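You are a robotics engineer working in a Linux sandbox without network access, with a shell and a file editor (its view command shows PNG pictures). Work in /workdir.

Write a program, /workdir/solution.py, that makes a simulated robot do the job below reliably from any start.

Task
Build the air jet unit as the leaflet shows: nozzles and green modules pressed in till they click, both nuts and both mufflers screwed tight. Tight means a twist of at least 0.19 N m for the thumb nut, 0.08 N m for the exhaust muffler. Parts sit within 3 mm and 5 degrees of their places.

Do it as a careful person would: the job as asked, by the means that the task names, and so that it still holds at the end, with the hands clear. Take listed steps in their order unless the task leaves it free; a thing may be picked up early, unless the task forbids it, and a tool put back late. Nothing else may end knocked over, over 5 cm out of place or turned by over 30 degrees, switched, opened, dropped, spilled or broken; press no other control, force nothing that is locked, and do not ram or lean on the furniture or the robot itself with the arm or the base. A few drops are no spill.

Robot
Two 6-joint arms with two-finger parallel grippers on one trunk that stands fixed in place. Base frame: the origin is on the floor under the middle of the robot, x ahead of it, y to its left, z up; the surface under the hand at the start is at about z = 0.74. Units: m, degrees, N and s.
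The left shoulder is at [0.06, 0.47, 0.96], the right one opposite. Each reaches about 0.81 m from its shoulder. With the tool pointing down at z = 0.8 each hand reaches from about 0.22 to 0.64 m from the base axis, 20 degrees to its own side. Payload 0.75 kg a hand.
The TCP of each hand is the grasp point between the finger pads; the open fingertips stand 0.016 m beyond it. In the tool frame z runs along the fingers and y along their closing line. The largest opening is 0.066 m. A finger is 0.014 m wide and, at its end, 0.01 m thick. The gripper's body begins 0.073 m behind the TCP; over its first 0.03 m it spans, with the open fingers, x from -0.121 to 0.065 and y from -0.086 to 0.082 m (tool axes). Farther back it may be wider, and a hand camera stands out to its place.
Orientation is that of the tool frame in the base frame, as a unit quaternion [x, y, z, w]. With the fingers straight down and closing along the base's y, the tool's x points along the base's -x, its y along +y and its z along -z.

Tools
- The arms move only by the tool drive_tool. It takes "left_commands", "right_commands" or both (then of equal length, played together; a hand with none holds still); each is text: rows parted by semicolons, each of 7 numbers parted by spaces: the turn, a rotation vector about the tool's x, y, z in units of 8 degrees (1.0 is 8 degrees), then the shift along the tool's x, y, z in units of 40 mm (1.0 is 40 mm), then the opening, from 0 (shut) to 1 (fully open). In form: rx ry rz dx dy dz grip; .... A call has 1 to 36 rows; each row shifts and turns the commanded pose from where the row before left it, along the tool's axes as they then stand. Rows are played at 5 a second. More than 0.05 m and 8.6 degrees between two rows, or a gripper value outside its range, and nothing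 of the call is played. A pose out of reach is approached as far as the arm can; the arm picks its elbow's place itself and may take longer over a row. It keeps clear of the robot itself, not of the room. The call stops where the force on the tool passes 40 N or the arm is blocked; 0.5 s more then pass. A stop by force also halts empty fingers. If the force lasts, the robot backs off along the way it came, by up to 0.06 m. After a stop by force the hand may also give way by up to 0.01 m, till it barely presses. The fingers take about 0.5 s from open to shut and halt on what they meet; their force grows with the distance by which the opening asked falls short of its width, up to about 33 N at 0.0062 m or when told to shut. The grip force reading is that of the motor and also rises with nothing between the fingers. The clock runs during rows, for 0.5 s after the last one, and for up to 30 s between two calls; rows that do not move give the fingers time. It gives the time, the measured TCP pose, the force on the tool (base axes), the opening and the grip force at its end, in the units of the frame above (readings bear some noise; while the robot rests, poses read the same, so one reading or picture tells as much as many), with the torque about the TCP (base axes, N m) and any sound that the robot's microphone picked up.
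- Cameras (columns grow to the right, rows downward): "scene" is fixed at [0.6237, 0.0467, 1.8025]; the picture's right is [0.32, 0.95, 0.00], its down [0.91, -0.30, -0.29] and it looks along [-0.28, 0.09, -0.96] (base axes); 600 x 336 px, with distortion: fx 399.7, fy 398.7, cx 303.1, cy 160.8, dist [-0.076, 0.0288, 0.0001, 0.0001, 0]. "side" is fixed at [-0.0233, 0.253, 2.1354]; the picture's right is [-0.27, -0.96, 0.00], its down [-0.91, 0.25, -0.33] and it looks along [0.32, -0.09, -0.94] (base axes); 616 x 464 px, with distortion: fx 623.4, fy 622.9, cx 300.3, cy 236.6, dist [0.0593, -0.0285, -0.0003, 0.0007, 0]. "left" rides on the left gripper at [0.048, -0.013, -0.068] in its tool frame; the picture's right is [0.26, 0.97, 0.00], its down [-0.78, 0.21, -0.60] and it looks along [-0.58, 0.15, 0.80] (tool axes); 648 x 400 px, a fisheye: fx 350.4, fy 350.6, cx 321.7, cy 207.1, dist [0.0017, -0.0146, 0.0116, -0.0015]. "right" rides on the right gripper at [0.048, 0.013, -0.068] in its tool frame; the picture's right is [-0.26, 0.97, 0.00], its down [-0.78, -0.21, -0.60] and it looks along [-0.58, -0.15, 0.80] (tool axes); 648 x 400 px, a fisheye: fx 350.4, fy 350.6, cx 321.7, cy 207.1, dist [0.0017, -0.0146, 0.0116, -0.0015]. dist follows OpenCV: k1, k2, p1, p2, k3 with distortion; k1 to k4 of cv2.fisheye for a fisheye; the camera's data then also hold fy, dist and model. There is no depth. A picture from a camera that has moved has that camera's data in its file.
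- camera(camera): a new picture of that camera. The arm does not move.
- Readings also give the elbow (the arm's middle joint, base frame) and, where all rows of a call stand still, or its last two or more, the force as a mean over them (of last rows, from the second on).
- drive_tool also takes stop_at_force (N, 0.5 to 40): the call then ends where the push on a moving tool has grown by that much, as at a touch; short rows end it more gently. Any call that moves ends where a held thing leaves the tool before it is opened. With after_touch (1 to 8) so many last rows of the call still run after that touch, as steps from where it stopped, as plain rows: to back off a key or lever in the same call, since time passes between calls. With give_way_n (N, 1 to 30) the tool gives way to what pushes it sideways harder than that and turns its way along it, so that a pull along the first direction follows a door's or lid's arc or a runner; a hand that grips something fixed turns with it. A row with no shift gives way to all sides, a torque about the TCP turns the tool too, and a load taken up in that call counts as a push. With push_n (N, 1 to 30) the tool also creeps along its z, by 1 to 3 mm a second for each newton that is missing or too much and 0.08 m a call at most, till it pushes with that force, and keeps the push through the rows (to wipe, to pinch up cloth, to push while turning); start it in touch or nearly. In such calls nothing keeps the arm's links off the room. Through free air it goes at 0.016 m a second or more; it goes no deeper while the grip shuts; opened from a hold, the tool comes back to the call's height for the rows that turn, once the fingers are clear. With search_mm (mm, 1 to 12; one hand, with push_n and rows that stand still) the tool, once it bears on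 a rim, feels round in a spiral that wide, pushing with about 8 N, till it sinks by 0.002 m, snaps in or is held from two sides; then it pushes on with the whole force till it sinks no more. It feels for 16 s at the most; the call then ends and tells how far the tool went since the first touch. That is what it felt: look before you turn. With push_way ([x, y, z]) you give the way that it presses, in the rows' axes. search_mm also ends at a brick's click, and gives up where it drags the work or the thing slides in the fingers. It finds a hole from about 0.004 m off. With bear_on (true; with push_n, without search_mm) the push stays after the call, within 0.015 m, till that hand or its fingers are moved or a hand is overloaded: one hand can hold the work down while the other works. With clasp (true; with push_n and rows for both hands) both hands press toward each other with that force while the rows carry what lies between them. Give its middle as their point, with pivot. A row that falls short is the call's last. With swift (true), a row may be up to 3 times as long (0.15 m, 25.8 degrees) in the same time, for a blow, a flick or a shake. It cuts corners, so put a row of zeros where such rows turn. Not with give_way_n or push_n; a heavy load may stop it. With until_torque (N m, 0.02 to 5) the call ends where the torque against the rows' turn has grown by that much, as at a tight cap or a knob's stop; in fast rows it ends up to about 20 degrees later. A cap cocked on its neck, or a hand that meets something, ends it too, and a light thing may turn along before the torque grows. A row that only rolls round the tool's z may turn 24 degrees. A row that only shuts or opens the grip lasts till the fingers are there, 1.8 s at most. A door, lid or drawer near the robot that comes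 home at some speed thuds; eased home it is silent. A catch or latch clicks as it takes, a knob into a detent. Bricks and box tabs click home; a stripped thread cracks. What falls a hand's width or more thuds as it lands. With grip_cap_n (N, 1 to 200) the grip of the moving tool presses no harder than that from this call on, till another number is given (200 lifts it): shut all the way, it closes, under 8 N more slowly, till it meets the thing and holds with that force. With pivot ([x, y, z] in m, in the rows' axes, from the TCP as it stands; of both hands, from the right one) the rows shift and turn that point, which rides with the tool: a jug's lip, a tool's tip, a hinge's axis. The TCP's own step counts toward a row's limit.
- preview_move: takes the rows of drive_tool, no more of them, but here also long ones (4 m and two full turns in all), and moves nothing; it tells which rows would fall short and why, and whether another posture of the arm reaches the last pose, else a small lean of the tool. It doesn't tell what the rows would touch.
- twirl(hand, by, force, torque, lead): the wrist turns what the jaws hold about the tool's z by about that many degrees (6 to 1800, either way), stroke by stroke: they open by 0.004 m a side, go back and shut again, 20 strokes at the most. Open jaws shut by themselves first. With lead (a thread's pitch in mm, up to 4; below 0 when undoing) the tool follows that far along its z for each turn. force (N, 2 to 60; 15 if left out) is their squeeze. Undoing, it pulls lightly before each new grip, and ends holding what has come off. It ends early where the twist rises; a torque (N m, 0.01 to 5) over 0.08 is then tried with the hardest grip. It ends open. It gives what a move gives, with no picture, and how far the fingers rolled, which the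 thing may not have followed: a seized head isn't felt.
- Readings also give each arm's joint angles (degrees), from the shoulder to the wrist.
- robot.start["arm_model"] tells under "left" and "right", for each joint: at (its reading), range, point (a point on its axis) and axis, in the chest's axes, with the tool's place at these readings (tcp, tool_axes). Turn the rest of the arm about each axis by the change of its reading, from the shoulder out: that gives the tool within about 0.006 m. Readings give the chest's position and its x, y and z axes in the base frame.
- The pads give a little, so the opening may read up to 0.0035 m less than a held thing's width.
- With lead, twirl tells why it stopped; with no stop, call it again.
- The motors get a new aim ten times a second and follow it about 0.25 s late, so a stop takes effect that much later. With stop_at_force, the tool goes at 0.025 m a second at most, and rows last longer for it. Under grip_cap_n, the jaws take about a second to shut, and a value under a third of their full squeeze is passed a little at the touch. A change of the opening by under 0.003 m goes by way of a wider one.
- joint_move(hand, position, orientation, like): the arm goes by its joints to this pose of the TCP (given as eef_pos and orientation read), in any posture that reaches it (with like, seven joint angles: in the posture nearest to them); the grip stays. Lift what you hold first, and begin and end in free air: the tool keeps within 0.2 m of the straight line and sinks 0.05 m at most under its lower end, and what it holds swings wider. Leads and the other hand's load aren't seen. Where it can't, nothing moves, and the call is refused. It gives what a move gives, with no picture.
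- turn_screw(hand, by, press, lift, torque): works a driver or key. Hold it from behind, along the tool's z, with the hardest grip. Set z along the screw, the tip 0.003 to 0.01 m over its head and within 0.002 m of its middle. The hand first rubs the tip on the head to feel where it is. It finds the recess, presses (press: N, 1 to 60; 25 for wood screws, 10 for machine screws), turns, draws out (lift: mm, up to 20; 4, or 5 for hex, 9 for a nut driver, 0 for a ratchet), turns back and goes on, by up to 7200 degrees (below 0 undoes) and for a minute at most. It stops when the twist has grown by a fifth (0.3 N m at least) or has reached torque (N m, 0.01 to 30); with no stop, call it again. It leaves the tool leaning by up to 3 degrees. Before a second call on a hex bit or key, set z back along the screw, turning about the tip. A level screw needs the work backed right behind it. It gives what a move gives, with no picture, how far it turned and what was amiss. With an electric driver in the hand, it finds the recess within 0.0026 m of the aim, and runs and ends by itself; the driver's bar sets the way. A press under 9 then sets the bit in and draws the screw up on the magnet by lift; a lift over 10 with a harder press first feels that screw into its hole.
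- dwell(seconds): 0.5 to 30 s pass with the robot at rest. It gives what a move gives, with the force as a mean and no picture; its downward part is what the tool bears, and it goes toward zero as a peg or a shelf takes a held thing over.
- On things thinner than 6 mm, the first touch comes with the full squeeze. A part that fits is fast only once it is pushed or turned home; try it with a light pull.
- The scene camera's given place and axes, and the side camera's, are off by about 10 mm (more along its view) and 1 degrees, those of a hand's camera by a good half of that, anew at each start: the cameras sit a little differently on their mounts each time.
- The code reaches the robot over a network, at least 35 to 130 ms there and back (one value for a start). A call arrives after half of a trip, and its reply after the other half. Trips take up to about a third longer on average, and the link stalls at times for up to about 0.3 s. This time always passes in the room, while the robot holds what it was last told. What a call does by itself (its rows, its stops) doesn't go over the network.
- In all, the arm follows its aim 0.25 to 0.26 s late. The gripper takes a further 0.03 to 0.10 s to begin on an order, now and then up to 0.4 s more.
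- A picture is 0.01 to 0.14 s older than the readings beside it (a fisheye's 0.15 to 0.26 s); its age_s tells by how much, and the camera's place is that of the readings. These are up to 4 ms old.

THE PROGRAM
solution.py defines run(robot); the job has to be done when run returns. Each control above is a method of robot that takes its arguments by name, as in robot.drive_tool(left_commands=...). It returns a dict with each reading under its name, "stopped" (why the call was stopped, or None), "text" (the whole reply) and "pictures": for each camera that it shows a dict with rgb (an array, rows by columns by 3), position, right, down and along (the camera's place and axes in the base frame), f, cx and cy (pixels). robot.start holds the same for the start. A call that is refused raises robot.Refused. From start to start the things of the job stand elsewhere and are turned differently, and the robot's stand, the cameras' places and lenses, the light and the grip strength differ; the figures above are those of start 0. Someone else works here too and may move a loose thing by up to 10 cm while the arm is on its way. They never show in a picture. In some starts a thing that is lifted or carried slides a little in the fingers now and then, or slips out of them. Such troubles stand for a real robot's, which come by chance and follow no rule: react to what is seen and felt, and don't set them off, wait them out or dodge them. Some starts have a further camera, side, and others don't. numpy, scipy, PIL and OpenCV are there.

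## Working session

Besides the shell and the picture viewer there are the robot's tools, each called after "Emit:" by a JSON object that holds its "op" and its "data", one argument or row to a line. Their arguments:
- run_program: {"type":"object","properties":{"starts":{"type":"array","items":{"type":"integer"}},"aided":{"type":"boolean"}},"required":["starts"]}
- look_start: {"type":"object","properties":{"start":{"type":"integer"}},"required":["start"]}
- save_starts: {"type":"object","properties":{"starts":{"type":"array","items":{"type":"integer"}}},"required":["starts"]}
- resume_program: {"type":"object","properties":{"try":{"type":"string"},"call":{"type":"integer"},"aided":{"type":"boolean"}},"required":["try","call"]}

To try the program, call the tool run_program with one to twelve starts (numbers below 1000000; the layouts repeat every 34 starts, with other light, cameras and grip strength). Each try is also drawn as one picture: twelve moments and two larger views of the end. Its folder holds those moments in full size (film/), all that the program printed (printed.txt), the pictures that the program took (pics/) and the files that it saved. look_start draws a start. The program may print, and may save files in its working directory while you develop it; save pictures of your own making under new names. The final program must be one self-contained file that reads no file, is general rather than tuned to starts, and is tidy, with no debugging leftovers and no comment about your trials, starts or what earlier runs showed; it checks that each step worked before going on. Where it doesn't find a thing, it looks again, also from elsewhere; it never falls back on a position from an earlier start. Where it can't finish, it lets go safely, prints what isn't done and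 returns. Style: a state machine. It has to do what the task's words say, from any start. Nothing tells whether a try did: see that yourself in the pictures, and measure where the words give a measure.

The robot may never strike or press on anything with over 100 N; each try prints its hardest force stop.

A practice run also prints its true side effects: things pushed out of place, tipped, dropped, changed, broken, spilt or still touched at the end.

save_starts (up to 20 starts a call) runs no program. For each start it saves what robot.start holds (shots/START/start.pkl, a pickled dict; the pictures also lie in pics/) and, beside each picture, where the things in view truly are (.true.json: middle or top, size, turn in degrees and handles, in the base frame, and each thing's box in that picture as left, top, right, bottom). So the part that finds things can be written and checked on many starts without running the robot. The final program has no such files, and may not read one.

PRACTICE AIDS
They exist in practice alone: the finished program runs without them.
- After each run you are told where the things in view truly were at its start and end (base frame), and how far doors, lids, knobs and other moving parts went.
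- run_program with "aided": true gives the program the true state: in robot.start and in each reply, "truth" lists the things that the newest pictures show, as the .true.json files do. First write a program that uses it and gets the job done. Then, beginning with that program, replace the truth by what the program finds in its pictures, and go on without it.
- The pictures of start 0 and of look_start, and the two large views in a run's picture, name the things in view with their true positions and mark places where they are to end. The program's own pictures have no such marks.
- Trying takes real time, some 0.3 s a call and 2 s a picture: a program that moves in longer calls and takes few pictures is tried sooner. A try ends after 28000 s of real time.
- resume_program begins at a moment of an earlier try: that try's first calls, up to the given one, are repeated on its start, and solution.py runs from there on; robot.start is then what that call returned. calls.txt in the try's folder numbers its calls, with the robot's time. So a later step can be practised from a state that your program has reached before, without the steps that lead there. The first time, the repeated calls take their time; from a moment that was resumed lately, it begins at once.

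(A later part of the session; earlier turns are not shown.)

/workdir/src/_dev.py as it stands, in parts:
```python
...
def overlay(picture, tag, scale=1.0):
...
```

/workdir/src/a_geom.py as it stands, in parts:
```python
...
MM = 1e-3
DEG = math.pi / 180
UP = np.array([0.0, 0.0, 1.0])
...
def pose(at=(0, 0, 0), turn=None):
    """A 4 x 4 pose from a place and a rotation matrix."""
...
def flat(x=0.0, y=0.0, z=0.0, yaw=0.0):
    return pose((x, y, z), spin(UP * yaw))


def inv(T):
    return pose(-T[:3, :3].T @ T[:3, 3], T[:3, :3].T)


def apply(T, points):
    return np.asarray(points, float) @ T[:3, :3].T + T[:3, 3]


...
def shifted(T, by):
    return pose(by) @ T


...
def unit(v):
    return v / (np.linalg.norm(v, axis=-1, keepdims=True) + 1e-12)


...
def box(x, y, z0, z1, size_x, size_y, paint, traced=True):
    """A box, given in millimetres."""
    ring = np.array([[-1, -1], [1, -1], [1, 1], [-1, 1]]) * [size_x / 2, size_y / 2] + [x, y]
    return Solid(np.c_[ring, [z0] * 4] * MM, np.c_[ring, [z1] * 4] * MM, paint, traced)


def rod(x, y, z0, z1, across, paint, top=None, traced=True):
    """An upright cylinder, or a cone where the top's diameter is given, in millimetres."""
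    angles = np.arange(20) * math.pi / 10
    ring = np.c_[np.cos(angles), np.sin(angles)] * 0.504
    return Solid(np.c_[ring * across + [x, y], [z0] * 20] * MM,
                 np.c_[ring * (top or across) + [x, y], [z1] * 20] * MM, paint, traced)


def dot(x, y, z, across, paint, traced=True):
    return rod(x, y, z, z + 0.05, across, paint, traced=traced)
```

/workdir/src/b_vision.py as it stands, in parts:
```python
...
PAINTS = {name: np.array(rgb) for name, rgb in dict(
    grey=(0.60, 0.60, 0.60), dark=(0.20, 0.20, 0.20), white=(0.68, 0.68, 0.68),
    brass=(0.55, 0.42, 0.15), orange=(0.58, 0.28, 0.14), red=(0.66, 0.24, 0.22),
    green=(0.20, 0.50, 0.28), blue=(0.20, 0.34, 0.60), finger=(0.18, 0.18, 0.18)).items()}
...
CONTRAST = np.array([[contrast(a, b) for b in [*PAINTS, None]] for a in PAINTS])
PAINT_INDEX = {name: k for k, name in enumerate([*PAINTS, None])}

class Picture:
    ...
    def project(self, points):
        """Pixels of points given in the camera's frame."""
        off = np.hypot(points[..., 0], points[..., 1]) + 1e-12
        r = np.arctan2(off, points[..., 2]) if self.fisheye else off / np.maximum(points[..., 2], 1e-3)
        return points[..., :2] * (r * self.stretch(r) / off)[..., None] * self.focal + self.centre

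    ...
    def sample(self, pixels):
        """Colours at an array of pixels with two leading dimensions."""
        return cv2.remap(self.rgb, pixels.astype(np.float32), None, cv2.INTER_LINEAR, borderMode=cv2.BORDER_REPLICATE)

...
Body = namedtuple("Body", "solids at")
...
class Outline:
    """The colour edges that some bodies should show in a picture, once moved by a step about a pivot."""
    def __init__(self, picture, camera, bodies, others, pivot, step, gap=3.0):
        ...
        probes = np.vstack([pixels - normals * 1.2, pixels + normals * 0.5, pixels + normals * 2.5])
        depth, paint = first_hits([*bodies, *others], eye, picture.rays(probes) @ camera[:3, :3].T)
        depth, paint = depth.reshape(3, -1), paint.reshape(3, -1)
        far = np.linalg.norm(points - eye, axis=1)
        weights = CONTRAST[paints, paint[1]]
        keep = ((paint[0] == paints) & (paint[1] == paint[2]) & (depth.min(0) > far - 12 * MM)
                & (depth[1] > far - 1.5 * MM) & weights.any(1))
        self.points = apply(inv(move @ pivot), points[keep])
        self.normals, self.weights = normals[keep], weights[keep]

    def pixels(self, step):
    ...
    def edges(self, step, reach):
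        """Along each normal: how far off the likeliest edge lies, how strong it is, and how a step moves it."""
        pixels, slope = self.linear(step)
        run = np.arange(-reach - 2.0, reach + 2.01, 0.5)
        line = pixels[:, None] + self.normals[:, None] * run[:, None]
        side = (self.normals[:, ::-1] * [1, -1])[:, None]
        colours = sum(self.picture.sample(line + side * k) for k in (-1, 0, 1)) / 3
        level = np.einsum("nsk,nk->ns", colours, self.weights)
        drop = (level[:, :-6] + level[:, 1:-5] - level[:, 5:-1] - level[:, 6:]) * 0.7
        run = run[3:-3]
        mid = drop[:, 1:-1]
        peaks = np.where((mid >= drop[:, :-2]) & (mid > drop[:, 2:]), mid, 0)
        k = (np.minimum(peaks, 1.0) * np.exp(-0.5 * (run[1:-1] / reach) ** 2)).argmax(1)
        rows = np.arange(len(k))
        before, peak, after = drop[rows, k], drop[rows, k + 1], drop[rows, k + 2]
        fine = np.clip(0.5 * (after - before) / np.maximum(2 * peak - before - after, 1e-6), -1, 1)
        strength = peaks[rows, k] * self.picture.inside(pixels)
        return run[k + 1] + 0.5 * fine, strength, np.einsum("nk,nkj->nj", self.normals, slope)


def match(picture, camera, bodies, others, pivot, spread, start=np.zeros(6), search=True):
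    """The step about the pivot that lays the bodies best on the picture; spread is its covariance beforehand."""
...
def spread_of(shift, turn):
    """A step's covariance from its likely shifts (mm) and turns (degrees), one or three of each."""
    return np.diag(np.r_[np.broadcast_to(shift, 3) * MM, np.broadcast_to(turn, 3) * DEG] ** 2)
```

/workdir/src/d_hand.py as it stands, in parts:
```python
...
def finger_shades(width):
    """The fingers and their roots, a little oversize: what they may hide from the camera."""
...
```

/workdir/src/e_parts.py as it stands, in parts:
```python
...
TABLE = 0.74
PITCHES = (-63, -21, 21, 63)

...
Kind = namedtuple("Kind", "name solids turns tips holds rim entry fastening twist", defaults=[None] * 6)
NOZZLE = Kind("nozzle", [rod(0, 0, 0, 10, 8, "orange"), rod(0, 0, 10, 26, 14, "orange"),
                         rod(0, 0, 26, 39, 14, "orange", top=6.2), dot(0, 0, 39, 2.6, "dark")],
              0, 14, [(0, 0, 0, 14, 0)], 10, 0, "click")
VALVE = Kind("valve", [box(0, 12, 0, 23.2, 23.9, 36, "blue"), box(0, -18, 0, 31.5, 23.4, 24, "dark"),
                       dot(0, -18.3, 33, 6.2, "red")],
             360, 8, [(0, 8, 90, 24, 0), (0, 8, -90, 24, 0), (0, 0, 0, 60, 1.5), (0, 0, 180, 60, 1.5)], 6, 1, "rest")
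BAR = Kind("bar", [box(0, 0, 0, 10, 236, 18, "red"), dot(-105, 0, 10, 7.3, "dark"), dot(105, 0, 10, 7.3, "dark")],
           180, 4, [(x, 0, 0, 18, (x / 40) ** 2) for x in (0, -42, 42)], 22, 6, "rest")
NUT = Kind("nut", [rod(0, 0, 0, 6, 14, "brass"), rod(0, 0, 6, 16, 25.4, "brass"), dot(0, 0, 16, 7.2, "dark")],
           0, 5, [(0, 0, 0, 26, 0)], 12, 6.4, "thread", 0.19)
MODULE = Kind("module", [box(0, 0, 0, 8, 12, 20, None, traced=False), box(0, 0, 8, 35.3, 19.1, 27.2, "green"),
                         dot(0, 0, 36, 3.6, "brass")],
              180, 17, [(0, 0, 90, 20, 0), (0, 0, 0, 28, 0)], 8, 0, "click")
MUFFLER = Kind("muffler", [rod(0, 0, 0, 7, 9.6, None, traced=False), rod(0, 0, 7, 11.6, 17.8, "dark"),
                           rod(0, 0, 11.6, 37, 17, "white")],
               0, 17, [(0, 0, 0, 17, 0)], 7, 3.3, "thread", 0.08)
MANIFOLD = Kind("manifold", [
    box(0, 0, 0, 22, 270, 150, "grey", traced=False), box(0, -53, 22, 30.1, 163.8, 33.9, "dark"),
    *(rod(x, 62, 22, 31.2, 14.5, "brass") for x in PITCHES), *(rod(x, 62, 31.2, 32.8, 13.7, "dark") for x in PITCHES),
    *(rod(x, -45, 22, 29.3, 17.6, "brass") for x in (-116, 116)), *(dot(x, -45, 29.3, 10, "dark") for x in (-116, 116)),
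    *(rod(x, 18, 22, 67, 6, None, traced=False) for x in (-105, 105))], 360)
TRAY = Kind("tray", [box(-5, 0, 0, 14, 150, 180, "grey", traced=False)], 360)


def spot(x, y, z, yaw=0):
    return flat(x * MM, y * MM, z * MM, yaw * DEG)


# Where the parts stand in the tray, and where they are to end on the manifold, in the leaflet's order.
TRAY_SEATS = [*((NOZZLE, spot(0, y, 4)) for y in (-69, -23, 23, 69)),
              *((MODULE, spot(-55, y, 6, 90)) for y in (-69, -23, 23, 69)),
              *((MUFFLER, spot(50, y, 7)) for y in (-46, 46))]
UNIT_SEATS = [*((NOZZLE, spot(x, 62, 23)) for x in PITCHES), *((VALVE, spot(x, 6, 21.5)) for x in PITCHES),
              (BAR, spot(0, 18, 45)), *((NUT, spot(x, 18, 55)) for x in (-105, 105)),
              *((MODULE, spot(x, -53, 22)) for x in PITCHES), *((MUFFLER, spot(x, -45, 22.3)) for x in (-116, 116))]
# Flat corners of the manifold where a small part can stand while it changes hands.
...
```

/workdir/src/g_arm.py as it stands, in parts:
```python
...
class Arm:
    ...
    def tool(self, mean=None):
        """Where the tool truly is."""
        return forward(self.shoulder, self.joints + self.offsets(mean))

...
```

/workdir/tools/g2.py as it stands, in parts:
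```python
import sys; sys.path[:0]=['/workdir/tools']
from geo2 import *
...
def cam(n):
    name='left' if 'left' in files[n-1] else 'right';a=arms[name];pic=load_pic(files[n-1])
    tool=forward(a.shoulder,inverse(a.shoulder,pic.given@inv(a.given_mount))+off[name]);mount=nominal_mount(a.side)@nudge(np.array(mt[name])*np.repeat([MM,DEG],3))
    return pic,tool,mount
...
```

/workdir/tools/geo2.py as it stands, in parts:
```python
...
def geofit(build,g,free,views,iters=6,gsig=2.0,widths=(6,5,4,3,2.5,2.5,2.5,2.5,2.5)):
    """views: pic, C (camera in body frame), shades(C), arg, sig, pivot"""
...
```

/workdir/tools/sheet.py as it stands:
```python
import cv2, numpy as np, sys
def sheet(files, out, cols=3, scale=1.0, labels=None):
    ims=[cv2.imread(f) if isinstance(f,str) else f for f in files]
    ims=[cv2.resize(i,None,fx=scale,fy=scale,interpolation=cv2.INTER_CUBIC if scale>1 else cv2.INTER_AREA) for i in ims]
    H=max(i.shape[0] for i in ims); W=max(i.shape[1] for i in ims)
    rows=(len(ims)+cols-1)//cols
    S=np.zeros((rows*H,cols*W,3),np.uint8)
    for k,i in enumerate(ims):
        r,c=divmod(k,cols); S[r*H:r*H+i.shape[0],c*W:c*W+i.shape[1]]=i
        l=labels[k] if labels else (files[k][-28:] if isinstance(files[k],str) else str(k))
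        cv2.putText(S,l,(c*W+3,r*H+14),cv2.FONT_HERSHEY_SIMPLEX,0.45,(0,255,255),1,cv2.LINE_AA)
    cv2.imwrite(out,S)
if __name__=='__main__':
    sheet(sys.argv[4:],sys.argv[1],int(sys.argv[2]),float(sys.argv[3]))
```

View /workdir/v/a.png

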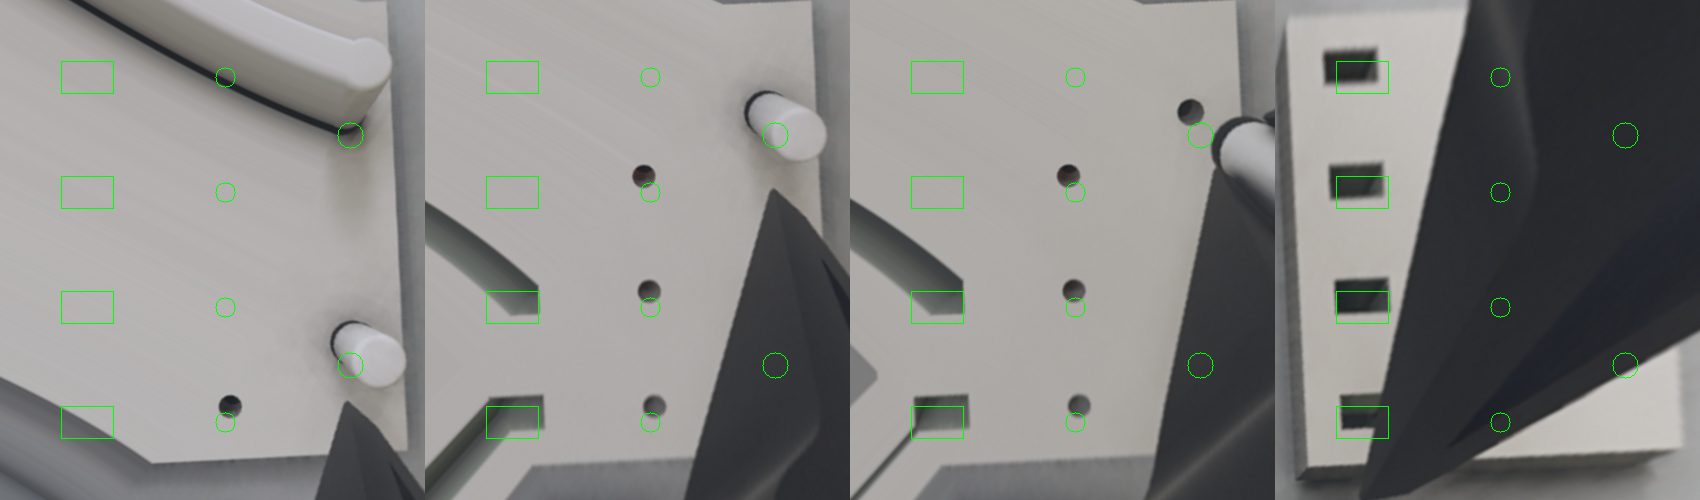

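```bash
cd /workdir && cat > /tmp/p1.py <<'EOF'
import re
def sub(f,a,b,n=1):
    s=open('/workdir/src/'+f).read(); assert s.count(a)>=1,(f,a); 
    if n==1: assert s.count(a)==1,(f,a,s.count(a))
    open('/workdir/src/'+f,'w').write(s.replace(a,b))
EOF
cp /tmp/p1.py tools/ed.py && cat > /tmp/e.py <<'EOF'
import sys; sys.path[:0]=['/workdir/tools']
from ed import sub
f='e_parts.py'
sub(f,'''box(0, 12, 0, 23.2, 23.9, 36, "blue"), box(0, -18, 0, 31.5, 23.4, 24, "dark"),
                       dot(0, -18.3, 33, 6.2, "red")''','''box(0, 11.8, 0, 23.1, 23.8, 36, "blue"), box(0, -18, 0, 31.8, 23.1, 23.6, "dark"),
                       dot(0, -18.2, 33.4, 6.1, "red")''')
sub(f,'box(0, 0, 0, 10, 236, 18, "red")','box(0, 0, 0, 10, 235.6, 17.9, "red")')
sub(f,'rod(0, 0, 6, 16, 25.4, "brass"), dot(0, 0, 16, 7.2, "dark")','rod(0, 0, 6, 16, 25.3, "brass"), dot(0, 0, 16, 7, "dark")')
sub(f,'''rod(0, 0, 11.6, 37, 17, "white")],''','''rod(0, 0, 11.6, 35, 17, "white"), rod(0, 0, 35, 37, 17, "white", top=14)],''')
sub(f,'box(0, -53, 22, 30.1, 163.8, 33.9, "dark")','box(0, -53, 22, 30.2, 164, 34, "dark")')
sub(f,'rod(x, 62, 22, 31.2, 14.5, "brass") for x in PITCHES), *(rod(x, 62, 31.2, 32.8, 13.7, "dark")','rod(x, 62, 22, 31, 14.6, "brass") for x in PITCHES), *(rod(x, 62, 31, 32.9, 13.8, "dark")')
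sub(f,'rod(x, -45, 22, 29.3, 17.6, "brass") for x in (-116, 116)), *(dot(x, -45, 29.3, 10, "dark")','rod(x, -45, 22, 29.2, 17.6, "brass") for x in (-116, 116)), *(dot(x, -45, 29.2, 10.4, "dark")')
sub(f,'TRAY = Kind("tray", [box(-5, 0, 0, 14, 150, 180, "grey", traced=False)], 360)','''TRAY = Kind("tray", [
    box(-5, 0, 0, 13.9, 150, 180, "grey", traced=False), *(dot(50, y, 13.9, 10.6, "dark") for y in (-46, 46)),
    *(dot(0, y, 13.9, 9.2, "dark") for y in ROWS), *(box(-55, y, 13.9, 13.95, 21.4, 13.4, "dark") for y in ROWS)], 360)''')
sub(f,'PITCHES = (-63, -21, 21, 63)','PITCHES, ROWS = (-63, -21, 21, 63), (-69, -23, 23, 69)')
sub(f,'''*((NOZZLE, spot(0, y, 4)) for y in (-69, -23, 23, 69)),
              *((MODULE, spot(-55, y, 6, 90)) for y in (-69, -23, 23, 69)),''','''*((NOZZLE, spot(0, y, 4)) for y in ROWS), *((MODULE, spot(-55, y, 6, 90)) for y in ROWS),''')
sub(f,'spot(x, 62, 23)','spot(x, 62, 23.8)');sub(f,'spot(x, 6, 21.5)','spot(x, 6, 22)');sub(f,'spot(0, 18, 45)','spot(0, 18, 45.3)')
sub(f,'spot(x, 18, 55))','spot(x, 18, 55.1))');sub(f,'spot(x, -53, 22))','spot(x, -53, 22.9))')
sub(f,'(0, 0, 0, 14, 0)], 10, 0, "click")','(0, 0, 0, 14, 0)], 9.2, 0, "click")')
sub(f,'(0, 0, 0, 28, 0)], 8, 0, "click")','(0, 0, 0, 28, 0)], 7.3, 0, "click")')
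f='b_vision.py'
sub(f,'''        self.normals, self.weights = normals[keep], weights[keep]''','''        self.normals, self.weights = normals[keep], weights[keep]
        self.brightness = (BRIGHTNESS[paints[keep]] + BRIGHTNESS[paint[1, keep]]) / 2''')
sub(f,'''PAINT_INDEX = {''','''BRIGHTNESS = np.array([rgb.mean() for rgb in PAINTS.values()])
PAINT_INDEX = {''')
sub(f,'''        level = np.einsum("nsk,nk->ns", colours, self.weights)
''','''        shadow = np.clip(colours.mean((1, 2)) / self.brightness, 0.35, 1.0)
        level = np.einsum("nsk,nk->ns", colours, self.weights / shadow[:, None])
''')
EOF
python3 /tmp/e.py && cat > tools/g3.py <<'EOF'
import sys; sys.path[:0]=['/workdir/tools']
from g2 import *
M=flat(.3669,.1839,TABLE,-88.9*DEG)
rel=[104,148,198,234,279,418,527,553,581,639,707,965,1009,1052,1104,1151]
L=open(R+'l2.txt').read().split('\n');W=dict(nozzle=13,valve=23.5,bar=17.3,nut=24.5,module=19,muffler=15.5)
rng=np.random.default_rng(0);out=[];k=0
for i,l in enumerate(L):
    if l.startswith('STATE'): p=l.split();state,kind=p[1],p[-1]
    m=re.match(r'   pic (\d+) call (\d+) (\w+)',l)
    if m and 'obs manifold' in L[i+1] and state in('release','screw','align','sink'):
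        k+=1
        if k%3: continue
        n,c=int(m[1]),int(m[2]);pic,tool,mount=cam(n)
        held=state in('align','sink');w=W[kind] if held else W[kind]+9.5
        sh=[Body(finger_shades(w*MM)+([box(0,0,-15,40,dict(valve=80,bar=250).get(kind,34),w+3,None)] if held else []),tool)]
        B=lambda M:[Body(MANIFOLD.solids,M)]+[Body(kd.solids,M@at) for kd,at in UNIT_SEATS[:sum(c>r for r in rel)]]
        piv=pose(M[:3,3]+UP*.02)
        f=match(pic,tool@mount,B(M),sh,piv,spread_of(1.5,.4))
        M2=shifted(M@flat(yaw=rng.normal()*.1),np.r_[unit(rng.normal(size=2))*rng.uniform(.03,.09),0])
        g=match(pic,tool@mount,B(M2),sh,piv,spread_of((6,6,1),(.4,.4,3)))
        print(n,state,kind,'was',L[i+1].split()[2],'now %.2f %d'%(f.score,f.count),(f.step[:3]/MM).round(1),'wrong %.2f %d'%(g.score,g.count))
EOF
time python3 tools/g3.py
```

```text
26 align nozzle was 0.88 now 1.00 52 [-1.5 -0.4 -0.3] wrong 0.50 64
29 release nozzle was 0.85 now 0.96 218 [-1.7 -0.   0. ] wrong 0.03 7
34 align nozzle was 0.58 now 0.69 97 [ 1.2 -1.2 -2.7] wrong 0.12 20
43 align nozzle was 0.65 now 0.85 128 [0.1 0.1 0. ] wrong 0.24 37
47 align nozzle was 0.64 now 0.49 85 [ 1.2 -1.1 -1.9] wrong 0.15 9
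56 align nozzle was 0.8 now 0.93 162 [-0.2  0.2  0.4] wrong 0.09 30
61 align valve was 0.91 now 0.88 78 [-0.6  0.4 -0.5] wrong 0.00 0
64 sink valve was 0.85 now 0.87 123 [-1.5 -0.4 -0.6] wrong 0.00 0
69 align valve was 0.58 now 0.82 233 [-0.4 -0.5  0. ] wrong 0.03 11
73 align valve was 0.61 now 0.84 240 [-0.5 -0.8  0.1] wrong 0.49 124
77 align valve was 0.59 now 0.84 244 [-0.6 -0.8  0.1] wrong 0.04 7
81 align valve was 0.59 now 0.86 242 [-0.4 -0.6  0.1] wrong 0.01 3
85 align valve was 0.57 now 0.78 222 [-0.6 -0.8 -0.2] wrong 0.06 18
89 align valve was 0.57 now 0.84 245 [-0.4 -0.6 -0.2] wrong 0.62 117
93 align valve was 0.57 now 0.86 250 [-0.5 -0.7 -0.1] wrong 0.81 162
97 align valve was 0.57 now 0.84 251 [-0.3 -0.3 -0.3] wrong 0.02 8
102 align valve was 0.64 now 0.83 241 [-0.4  0.6 -1. ] wrong 0.36 66
106 align valve was 0.53 now 0.80 207 [-0.4  0.3 -0.8] wrong 0.02 7
111 align valve was 0.64 now 0.83 248 [-0.6  0.9 -1.1] wrong 0.08 23
115 align valve was 0.6 now 0.84 244 [-0.6  0.7 -0.8] wrong 0.19 95
119 align valve was 0.63 now 0.83 250 [-0.4  0.7 -1. ] wrong 0.04 14
122 align valve was 0.57 now 0.80 206 [-0.5  0.2 -0.7] wrong 0.25 95
126 align valve was 0.55 now 0.78 208 [-0.6  0.5 -0.7] wrong 0.07 25
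131 align valve was 0.58 now 0.75 237 [-0.5  0.7 -0.3] wrong 0.13 38
134 sink valve was 0.56 now 0.64 164 [-0.7 -0.4  0.4] wrong 0.56 149
139 align bar was 0.58 now 0.65 235 [-0.7  0.4 -0.4] wrong 0.09 49
144 align nut was 0.53 now 0.59 196 [-1.5  0.4 -0.2] wrong 0.06 17
149 align nut was 0.59 now 0.60 198 [-1.5  0.3 -0.5] wrong 0.07 26
153 align nut was 0.51 now 0.57 183 [-1.7  0.7  0.4] wrong 0.37 180
157 sink nut was 0.88 now 0.94 347 [-1.7 -0.  -1.2] wrong 0.03 18
166 align nut was 0.77 now 0.83 478 [0.5 0.3 0.3] wrong 0.02 16
169 align nut was 0.77 now 0.81 453 [0.6 0.3 0.1] wrong 0.06 36
172 screw nut was 0.77 now 0.77 481 [-1.1 -1.1 -0.7] wrong 0.10 53
175 screw nut was 0.75 now 0.80 486 [ 0.9 -0.5 -0.3] wrong 0.03 17
179 screw nut was 0.75 now 0.91 550 [ 1.  -0.8 -0. ] wrong 0.03 23
182 screw nut was 0.76 now 0.89 562 [-0.9 -1.  -0.4] wrong 0.10 62
185 screw nut was 0.75 now 0.91 553 [ 0.7 -1.  -0.2] wrong 0.37 319
190 align module was 0.81 now 0.96 433 [-1.6 -0.4 -0.7] wrong 0.22 45
193 release module was 0.79 now 0.93 640 [-1.5 -0.3 -1.2] wrong 0.05 45
198 align module was 0.73 now 0.93 494 [-1.2 -0.3 -0.6] wrong 0.41 198
207 align module was 0.87 now 0.98 586 [-0.9 -0.3 -0.6] wrong 0.14 99
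216 align module was 0.86 now 0.97 538 [-0.2 -0.1 -0.2] wrong 0.07 38
220 release module was 0.81 now 0.91 809 [-0.2 -0.2 -0.3] wrong 0.05 17
229 sink muffler was 0.63 now 0.81 166 [-2.2 -0.3 -0.6] wrong 0.05 11
234 align muffler was 0.71 now 0.88 146 [-0.2 -0.2  0.2] wrong 0.17 41
237 sink muffler was 0.65 now 0.88 147 [-0.3  0.1  0.1] wrong 0.07 19
real	0m25.519s
user	0m24.425s
sys	0m1.236s
```

```bash
cd /workdir && sed -e 's/if k%3: continue/if int(m[1]) not in (34,47,134,144): continue/' -e 's/^        M2=.*/        cv2.imwrite("v\/t%d.png"%n,overlay(pic,None,1.5));print(n,f.score);continue/' tools/g3.py > /tmp/g3b.py && python3 /tmp/g3b.py && python3 tools/sheet.py v/a.png 2 1 v/t{34,47,134,144}.png
```

```text
34 0.6928571428571428
47 0.4913294797687861
134 0.6381322957198443
144 0.5921450151057401
```

View /workdir/v/a.png

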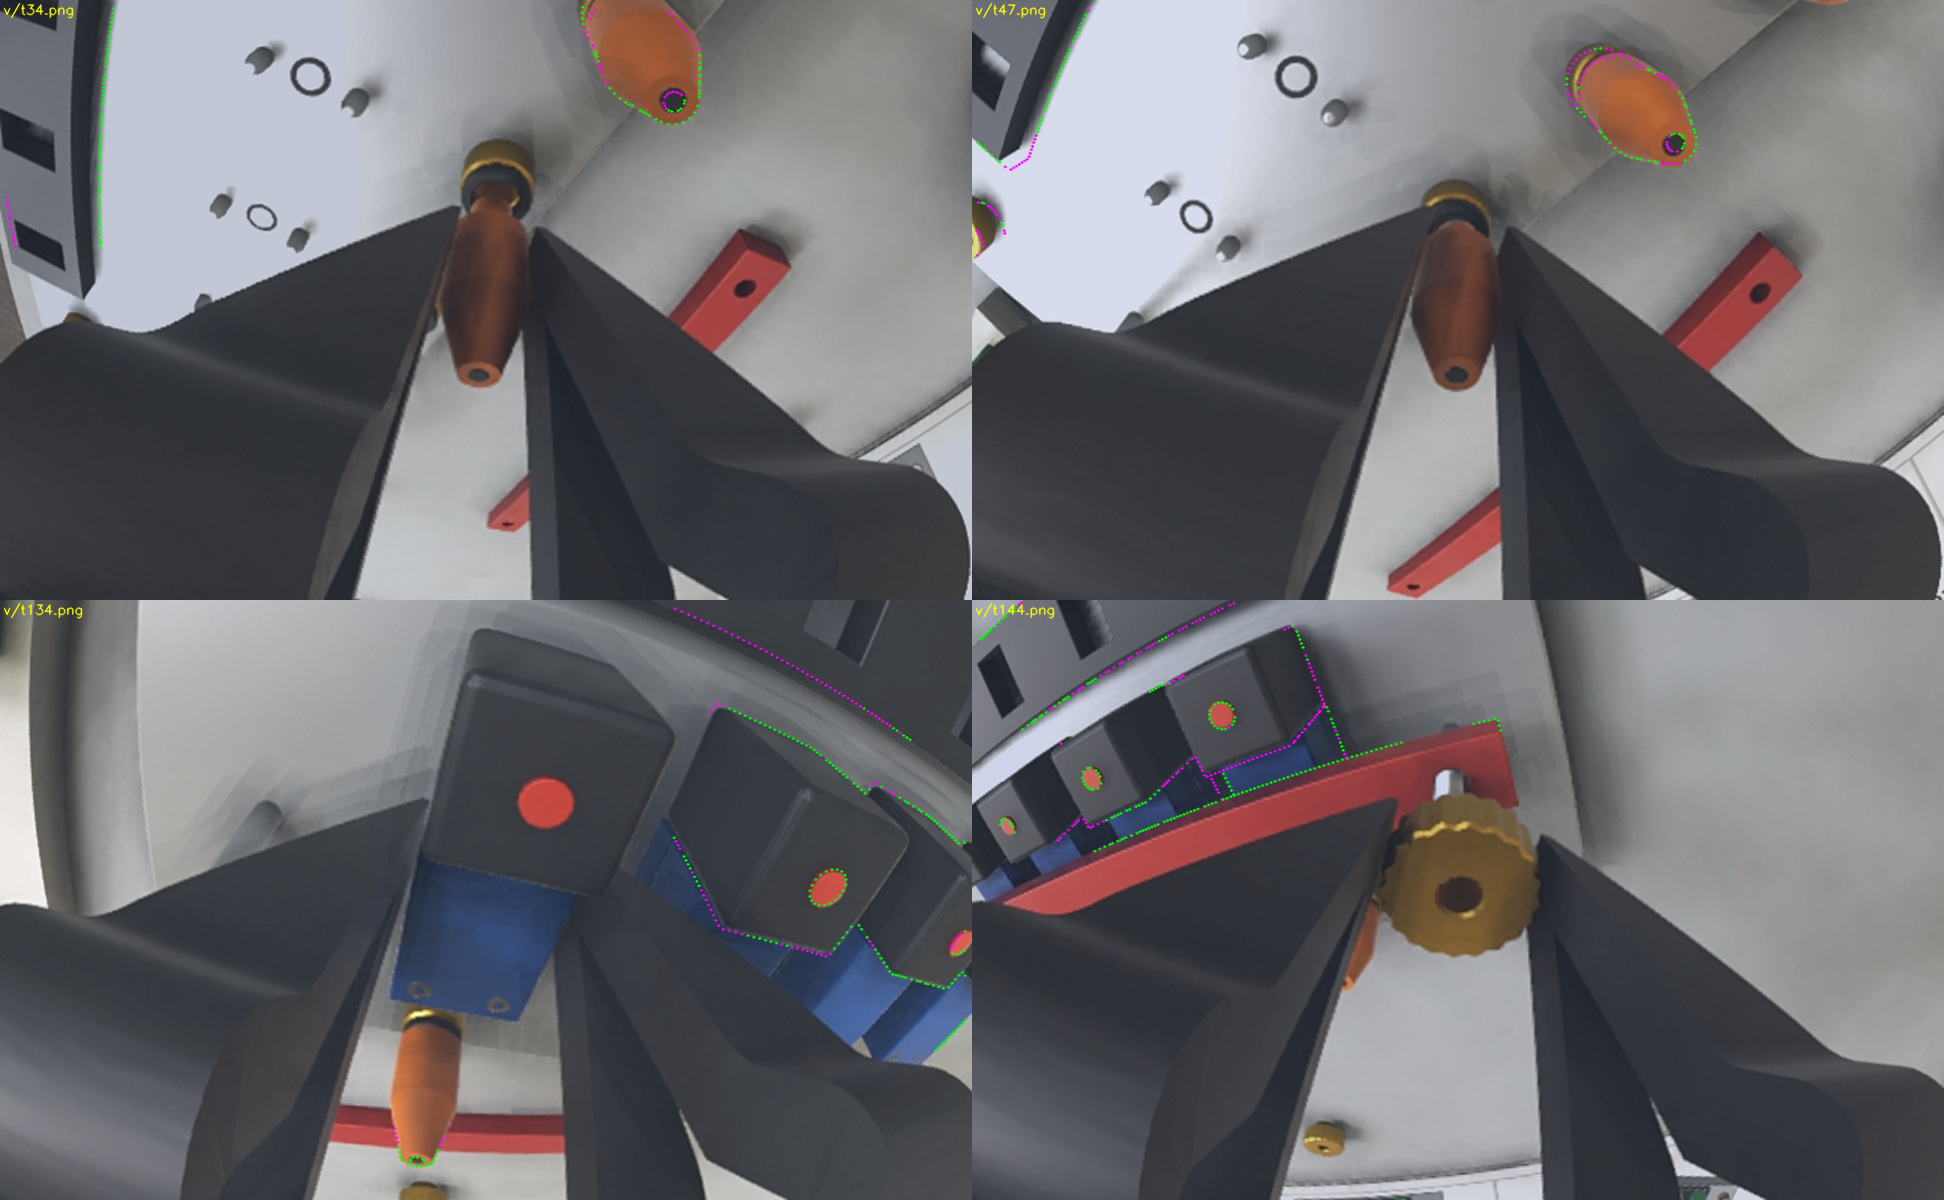

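```bash
cd /workdir && cat > /tmp/g4.py <<'EOF'
import sys; sys.path[:0]=['/workdir/tools']
from g2 import *
M=flat(.3669,.1839,TABLE,-88.9*DEG)
views=[]
for n,k in ((26,0),(29,1),(34,1),(43,2),(47,2),(56,3),(61,4),(5,0),(6,0)):
    pic,tool,mount=cam(n);sh=finger_shades(13*MM)+finger_shades(24*MM)+[box(0,0,-15,40,34 if n!=61 else 80,24,None)]
    views.append(dict(n=n,pic=pic,C=inv(M)@tool@mount,shades=lambda C,sh=sh,mount=mount:[Body(sh,C@inv(mount))],arg=k,sig=spread_of(1,.3),pivot=pose((inv(M)@tool)[:3,3]*[1,1,0]+UP*.03)))
def build(g,n):
    G=type('G',(),g);S=list(MANIFOLD.solids)
    for x in PITCHES: S+=[dot(x,G.y,G.z,G.do,'dark'),dot(x,G.y,G.z+.05,G.di,'grey')]
    for x in PITCHES[:n]: S+=[rod(x,62,G.n0,G.n1,14,'orange'),rod(x,62,G.n1,G.n2,14,'orange',top=G.nt),dot(x,62,G.n2,G.nh,'dark')]
    return S
g=dict(y=18,z=22.1,do=8.8,di=7,n0=33.8,n1=49.8,n2=62.8,nt=6.1,nh=3)
g=geofit(build,g,list(g),views,iters=6)
print([(v['n'],round(v.get('score',0),2)) for v in views])
for v in views: cv2.imwrite('v/t%d.png'%v['n'],overlay(v['pic'],None,1.5))
EOF
time python3 /tmp/g4.py && python3 tools/sheet.py v/a.png 2 1 v/t{34,47,29,56}.png
```

```text
0 [1.569 0.377 0.973]
1 [0.633 0.867 0.99 ]
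2 [0.579 0.837 0.987]
3 [0.367 0.913 0.978]
4 [0.431 0.827 0.953]
5 [0.332 0.901 0.976]
y=18.00(-0.0)?, z=22.10(-0.0)?, do=8.80(-0.0)?, di=7.00(-0.0)?, n0=34.07(+0.3)?, n1=50.03(+0.2), n2=63.19(+0.4), nt=6.11(+0.0), nh=3.05(+0.0)
[(26, np.float64(0.98)), (29, np.float64(0.97)), (34, np.float64(0.93)), (43, np.float64(0.82)), (47, np.float64(0.67)), (56, np.float64(0.94)), (61, np.float64(0.89)), (5, np.float64(0.9)), (6, np.float64(1.0))]
real	0m7.207s
user	0m10.066s
sys	0m0.296s
```

View /workdir/v/a.png

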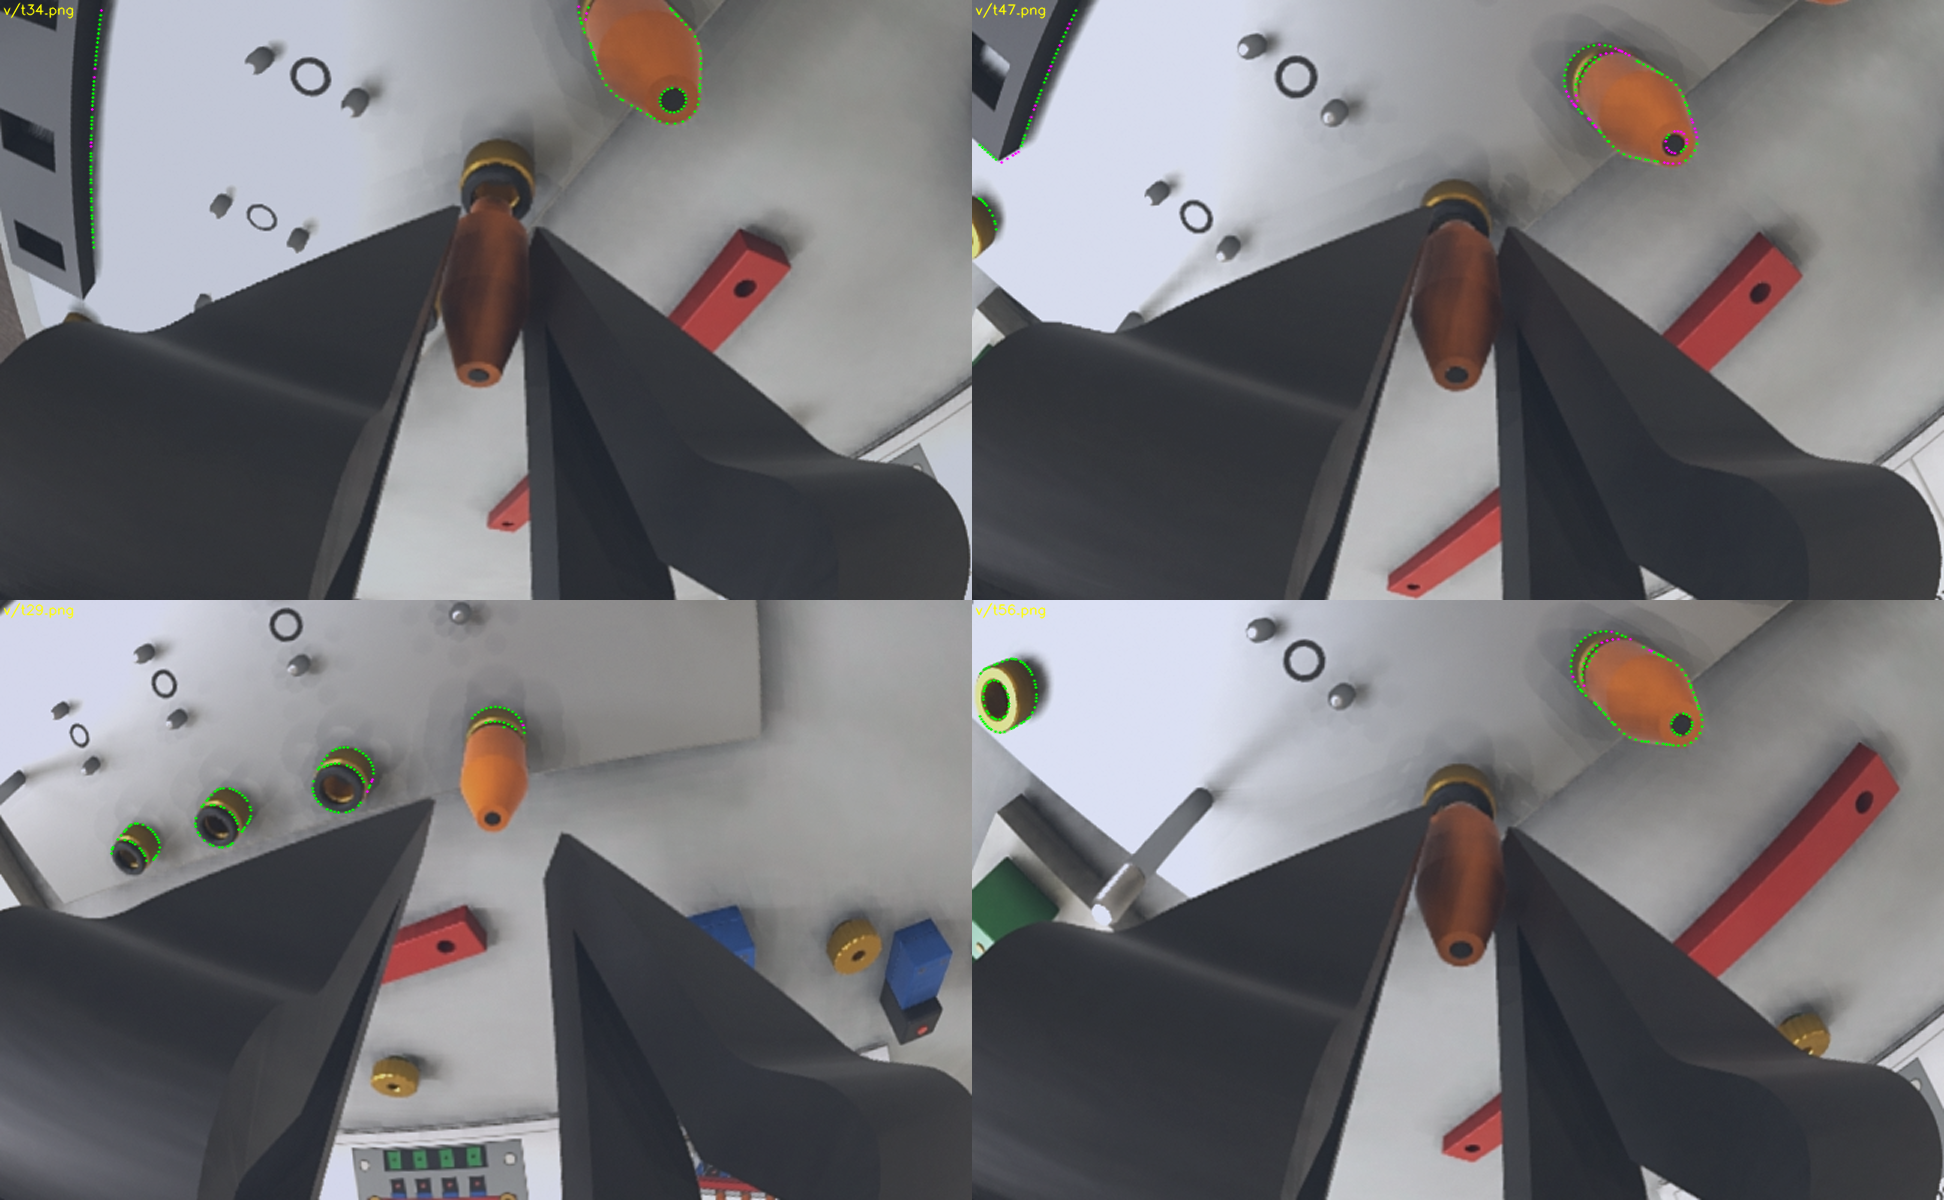

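```bash
cd /workdir && cat > /tmp/g5.py <<'EOF'
import sys; sys.path[:0]=['/workdir/tools']
from g2 import *
M=flat(.3669,.1839,TABLE,-88.9*DEG)
ims=[]
for n in (34,47,26):
    pic,tool,mount=cam(n);C=inv(M)@tool@mount
    g=np.stack(np.meshgrid(np.arange(-90,90,.3),np.arange(-45,80,.3),[22.]),-1)[:,:,0]*MM
    im=pic.sample(pic.project(apply(inv(C),g)));im=np.ascontiguousarray(np.clip(im[...,::-1]*255,0,255).astype(np.uint8))
    P=lambda x,y:(int((x+90)/.3),int((y+45)/.3))
    for x in PITCHES: cv2.circle(im,P(x,18),int(4.4/.3),(0,255,0));cv2.circle(im,P(x,62),int(7.3/.3),(0,255,0))
    cv2.line(im,P(-82,-36),P(82,-36),(0,255,0));ims.append(im)
    S=[dot(x,18,22.1,8.8,'dark') for x in PITCHES]
    print(len(Outline(pic,C,[Body(S,np.eye(4))],[],np.eye(4),np.zeros(6)).points),len(Outline(pic,C,[Body(S+[dot(x,18,22.15,7,'grey') for x in PITCHES],np.eye(4))],[],np.eye(4),np.zeros(6)).points))
cv2.imwrite('v/a.png',np.hstack(ims))
EOF
python3 /tmp/g5.py
```

```text
72 84
56 76
79 92
```

View /workdir/v/a.png

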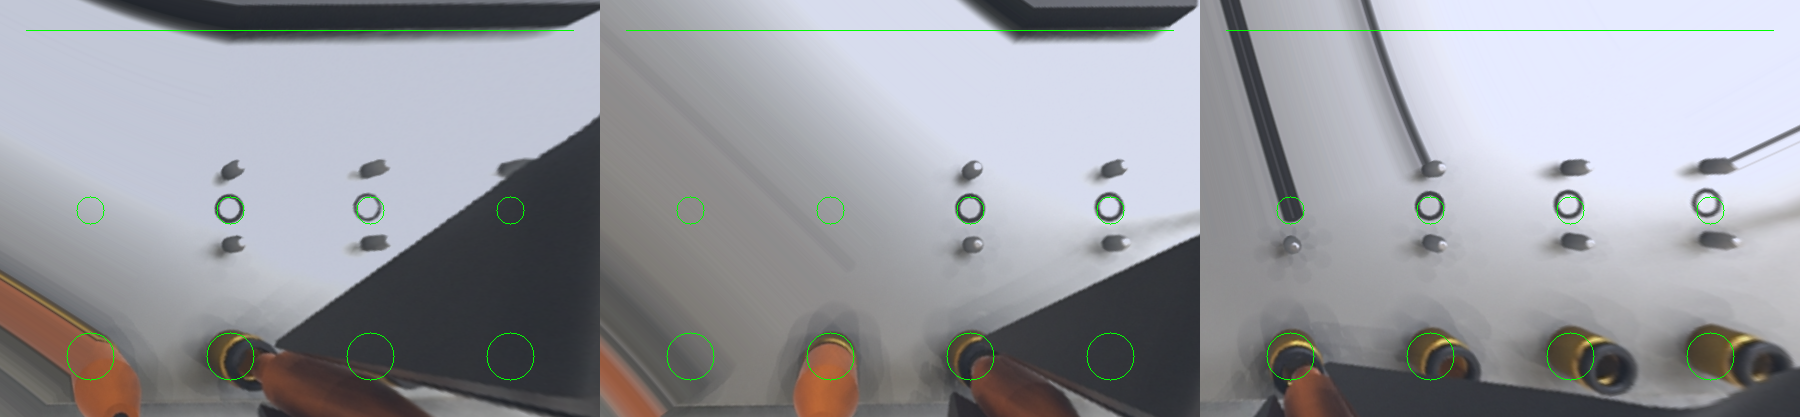

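```bash
cd /workdir && cat > /tmp/g5.py <<'EOF'
import sys; sys.path[:0]=['/workdir/tools']
from g2 import *
M=flat(.3669,.1839,TABLE,-88.9*DEG)
pic,tool,mount=cam(34);C=inv(M)@tool@mount
S=[dot(x,18,22.1,8.8,'dark') for x in PITCHES]+[dot(x,18,22.15,7,'grey') for x in PITCHES]
N=lambda S,o:len(Outline(pic,C,[Body(S,np.eye(4))],o,np.eye(4),np.zeros(6)).points)
print(N(S,[]),N(S,[Body(MANIFOLD.solids,np.eye(4))]),[N(S,[Body([s],C@inv(mount))]) for s in finger_shades(.013)+[box(0,0,-15,40,34,24,None)]])
print([N(S,[Body([s],np.eye(4))]) for s in MANIFOLD.solids])
EOF
python3 /tmp/g5.py; sed -n 12,14p /tmp/g4.py
```

```text
84 84 [70, 70, 84, 84, 84]
[84, 84, 84, 84, 84, 84, 84, 84, 84, 84, 84, 84, 84, 84, 84, 84]
    return S
g=dict(y=18,z=22.1,do=8.8,di=7,n0=33.8,n1=49.8,n2=62.8,nt=6.1,nh=3)
g=geofit(build,g,list(g),views,iters=6)
```

```bash
cd /workdir && sed -e 's/^g=geofit.*/S=build(g,1);v=views[2];print(len(S),[len(Outline(v["pic"],v["C"],[Body(S[16:24],np.eye(4))],o,np.eye(4),np.zeros(6)).points) for o in ([],v["shades"](v["C"]),[Body(S[:16],np.eye(4))])],S[16].middle,S[17].middle,S[16].radius);sys.exit()/' /tmp/g4.py > /tmp/g6.py; python3 /tmp/g6.py; sed -n 8,11p /tmp/g4.py
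```

```text
27 [84, 69, 84] [-0.063     0.018     0.022125] [-0.063     0.018     0.022175] 0.004435270458495198
def build(g,n):
    G=type('G',(),g);S=list(MANIFOLD.solids)
    for x in PITCHES: S+=[dot(x,G.y,G.z,G.do,'dark'),dot(x,G.y,G.z+.05,G.di,'grey')]
    for x in PITCHES[:n]: S+=[rod(x,62,G.n0,G.n1,14,'orange'),rod(x,62,G.n1,G.n2,14,'orange',top=G.nt),dot(x,62,G.n2,G.nh,'dark')]
```

```bash
cd /workdir && sed -e 's/^g=geofit.*/S=build(g,1);v=views[2];o=Outline(v["pic"],v["C"],[Body(S,np.eye(4))],v["shades"](v["C"]),v["pivot"],np.zeros(6));P=apply(v["pivot"],o.points);print(len(P),(abs(P[:,1]-.018)<.006).sum());g=geofit(build,g,list(g),views[2:3],iters=1);print(len(v["pic"].marks[0][0]));sys.exit()/' /tmp/g4.py > /tmp/g6.py; python3 /tmp/g6.py; grep -n "found = \[\|solid.traced" -A1 src/b_vision.py
```

```text
200 69
0 [1.601 0.365 0.98 ]
y=17.57(-0.4)?, z=21.37(-0.7)?, do=8.58(-0.2), di=6.15(-0.8), n0=33.80(-0.0)?, n1=50.30(+0.5)?, n2=63.37(+0.6)?, nt=6.03(-0.1), nh=2.85(-0.1)
200
106:        found = [(np.zeros((0, 3)),) * 3 + (np.zeros(0, int),)]
107-        for solids, at in bodies:
--
110:                if solid.traced:
111-                    p, way, out = solid.outline(local_eye)
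```

```bash
cd /workdir && sed -i -e 's/^g=geofit(build,g,list(g),views/g=geofit(build,g,[k for k in g if k!="z"],views/' /tmp/g4.py && python3 /tmp/g4.py
```

```text
0 [1.569 0.377 0.973]
1 [0.555 0.91  0.992]
2 [0.366 0.937 0.99 ]
3 [0.322 0.94  0.985]
4 [0.297 0.938 0.978]
5 [0.295 0.937 0.977]
y=17.88(-0.1), do=8.84(+0.0), di=6.06(-0.9), n0=34.01(+0.2)?, n1=50.22(+0.4), n2=63.21(+0.4), nt=6.14(+0.0), nh=3.10(+0.1)
[(26, np.float64(0.99)), (29, np.float64(0.98)), (34, np.float64(0.96)), (43, np.float64(0.85)), (47, np.float64(0.8)), (56, np.float64(0.96)), (61, np.float64(0.97)), (5, np.float64(0.91)), (6, np.float64(1.0))]
```

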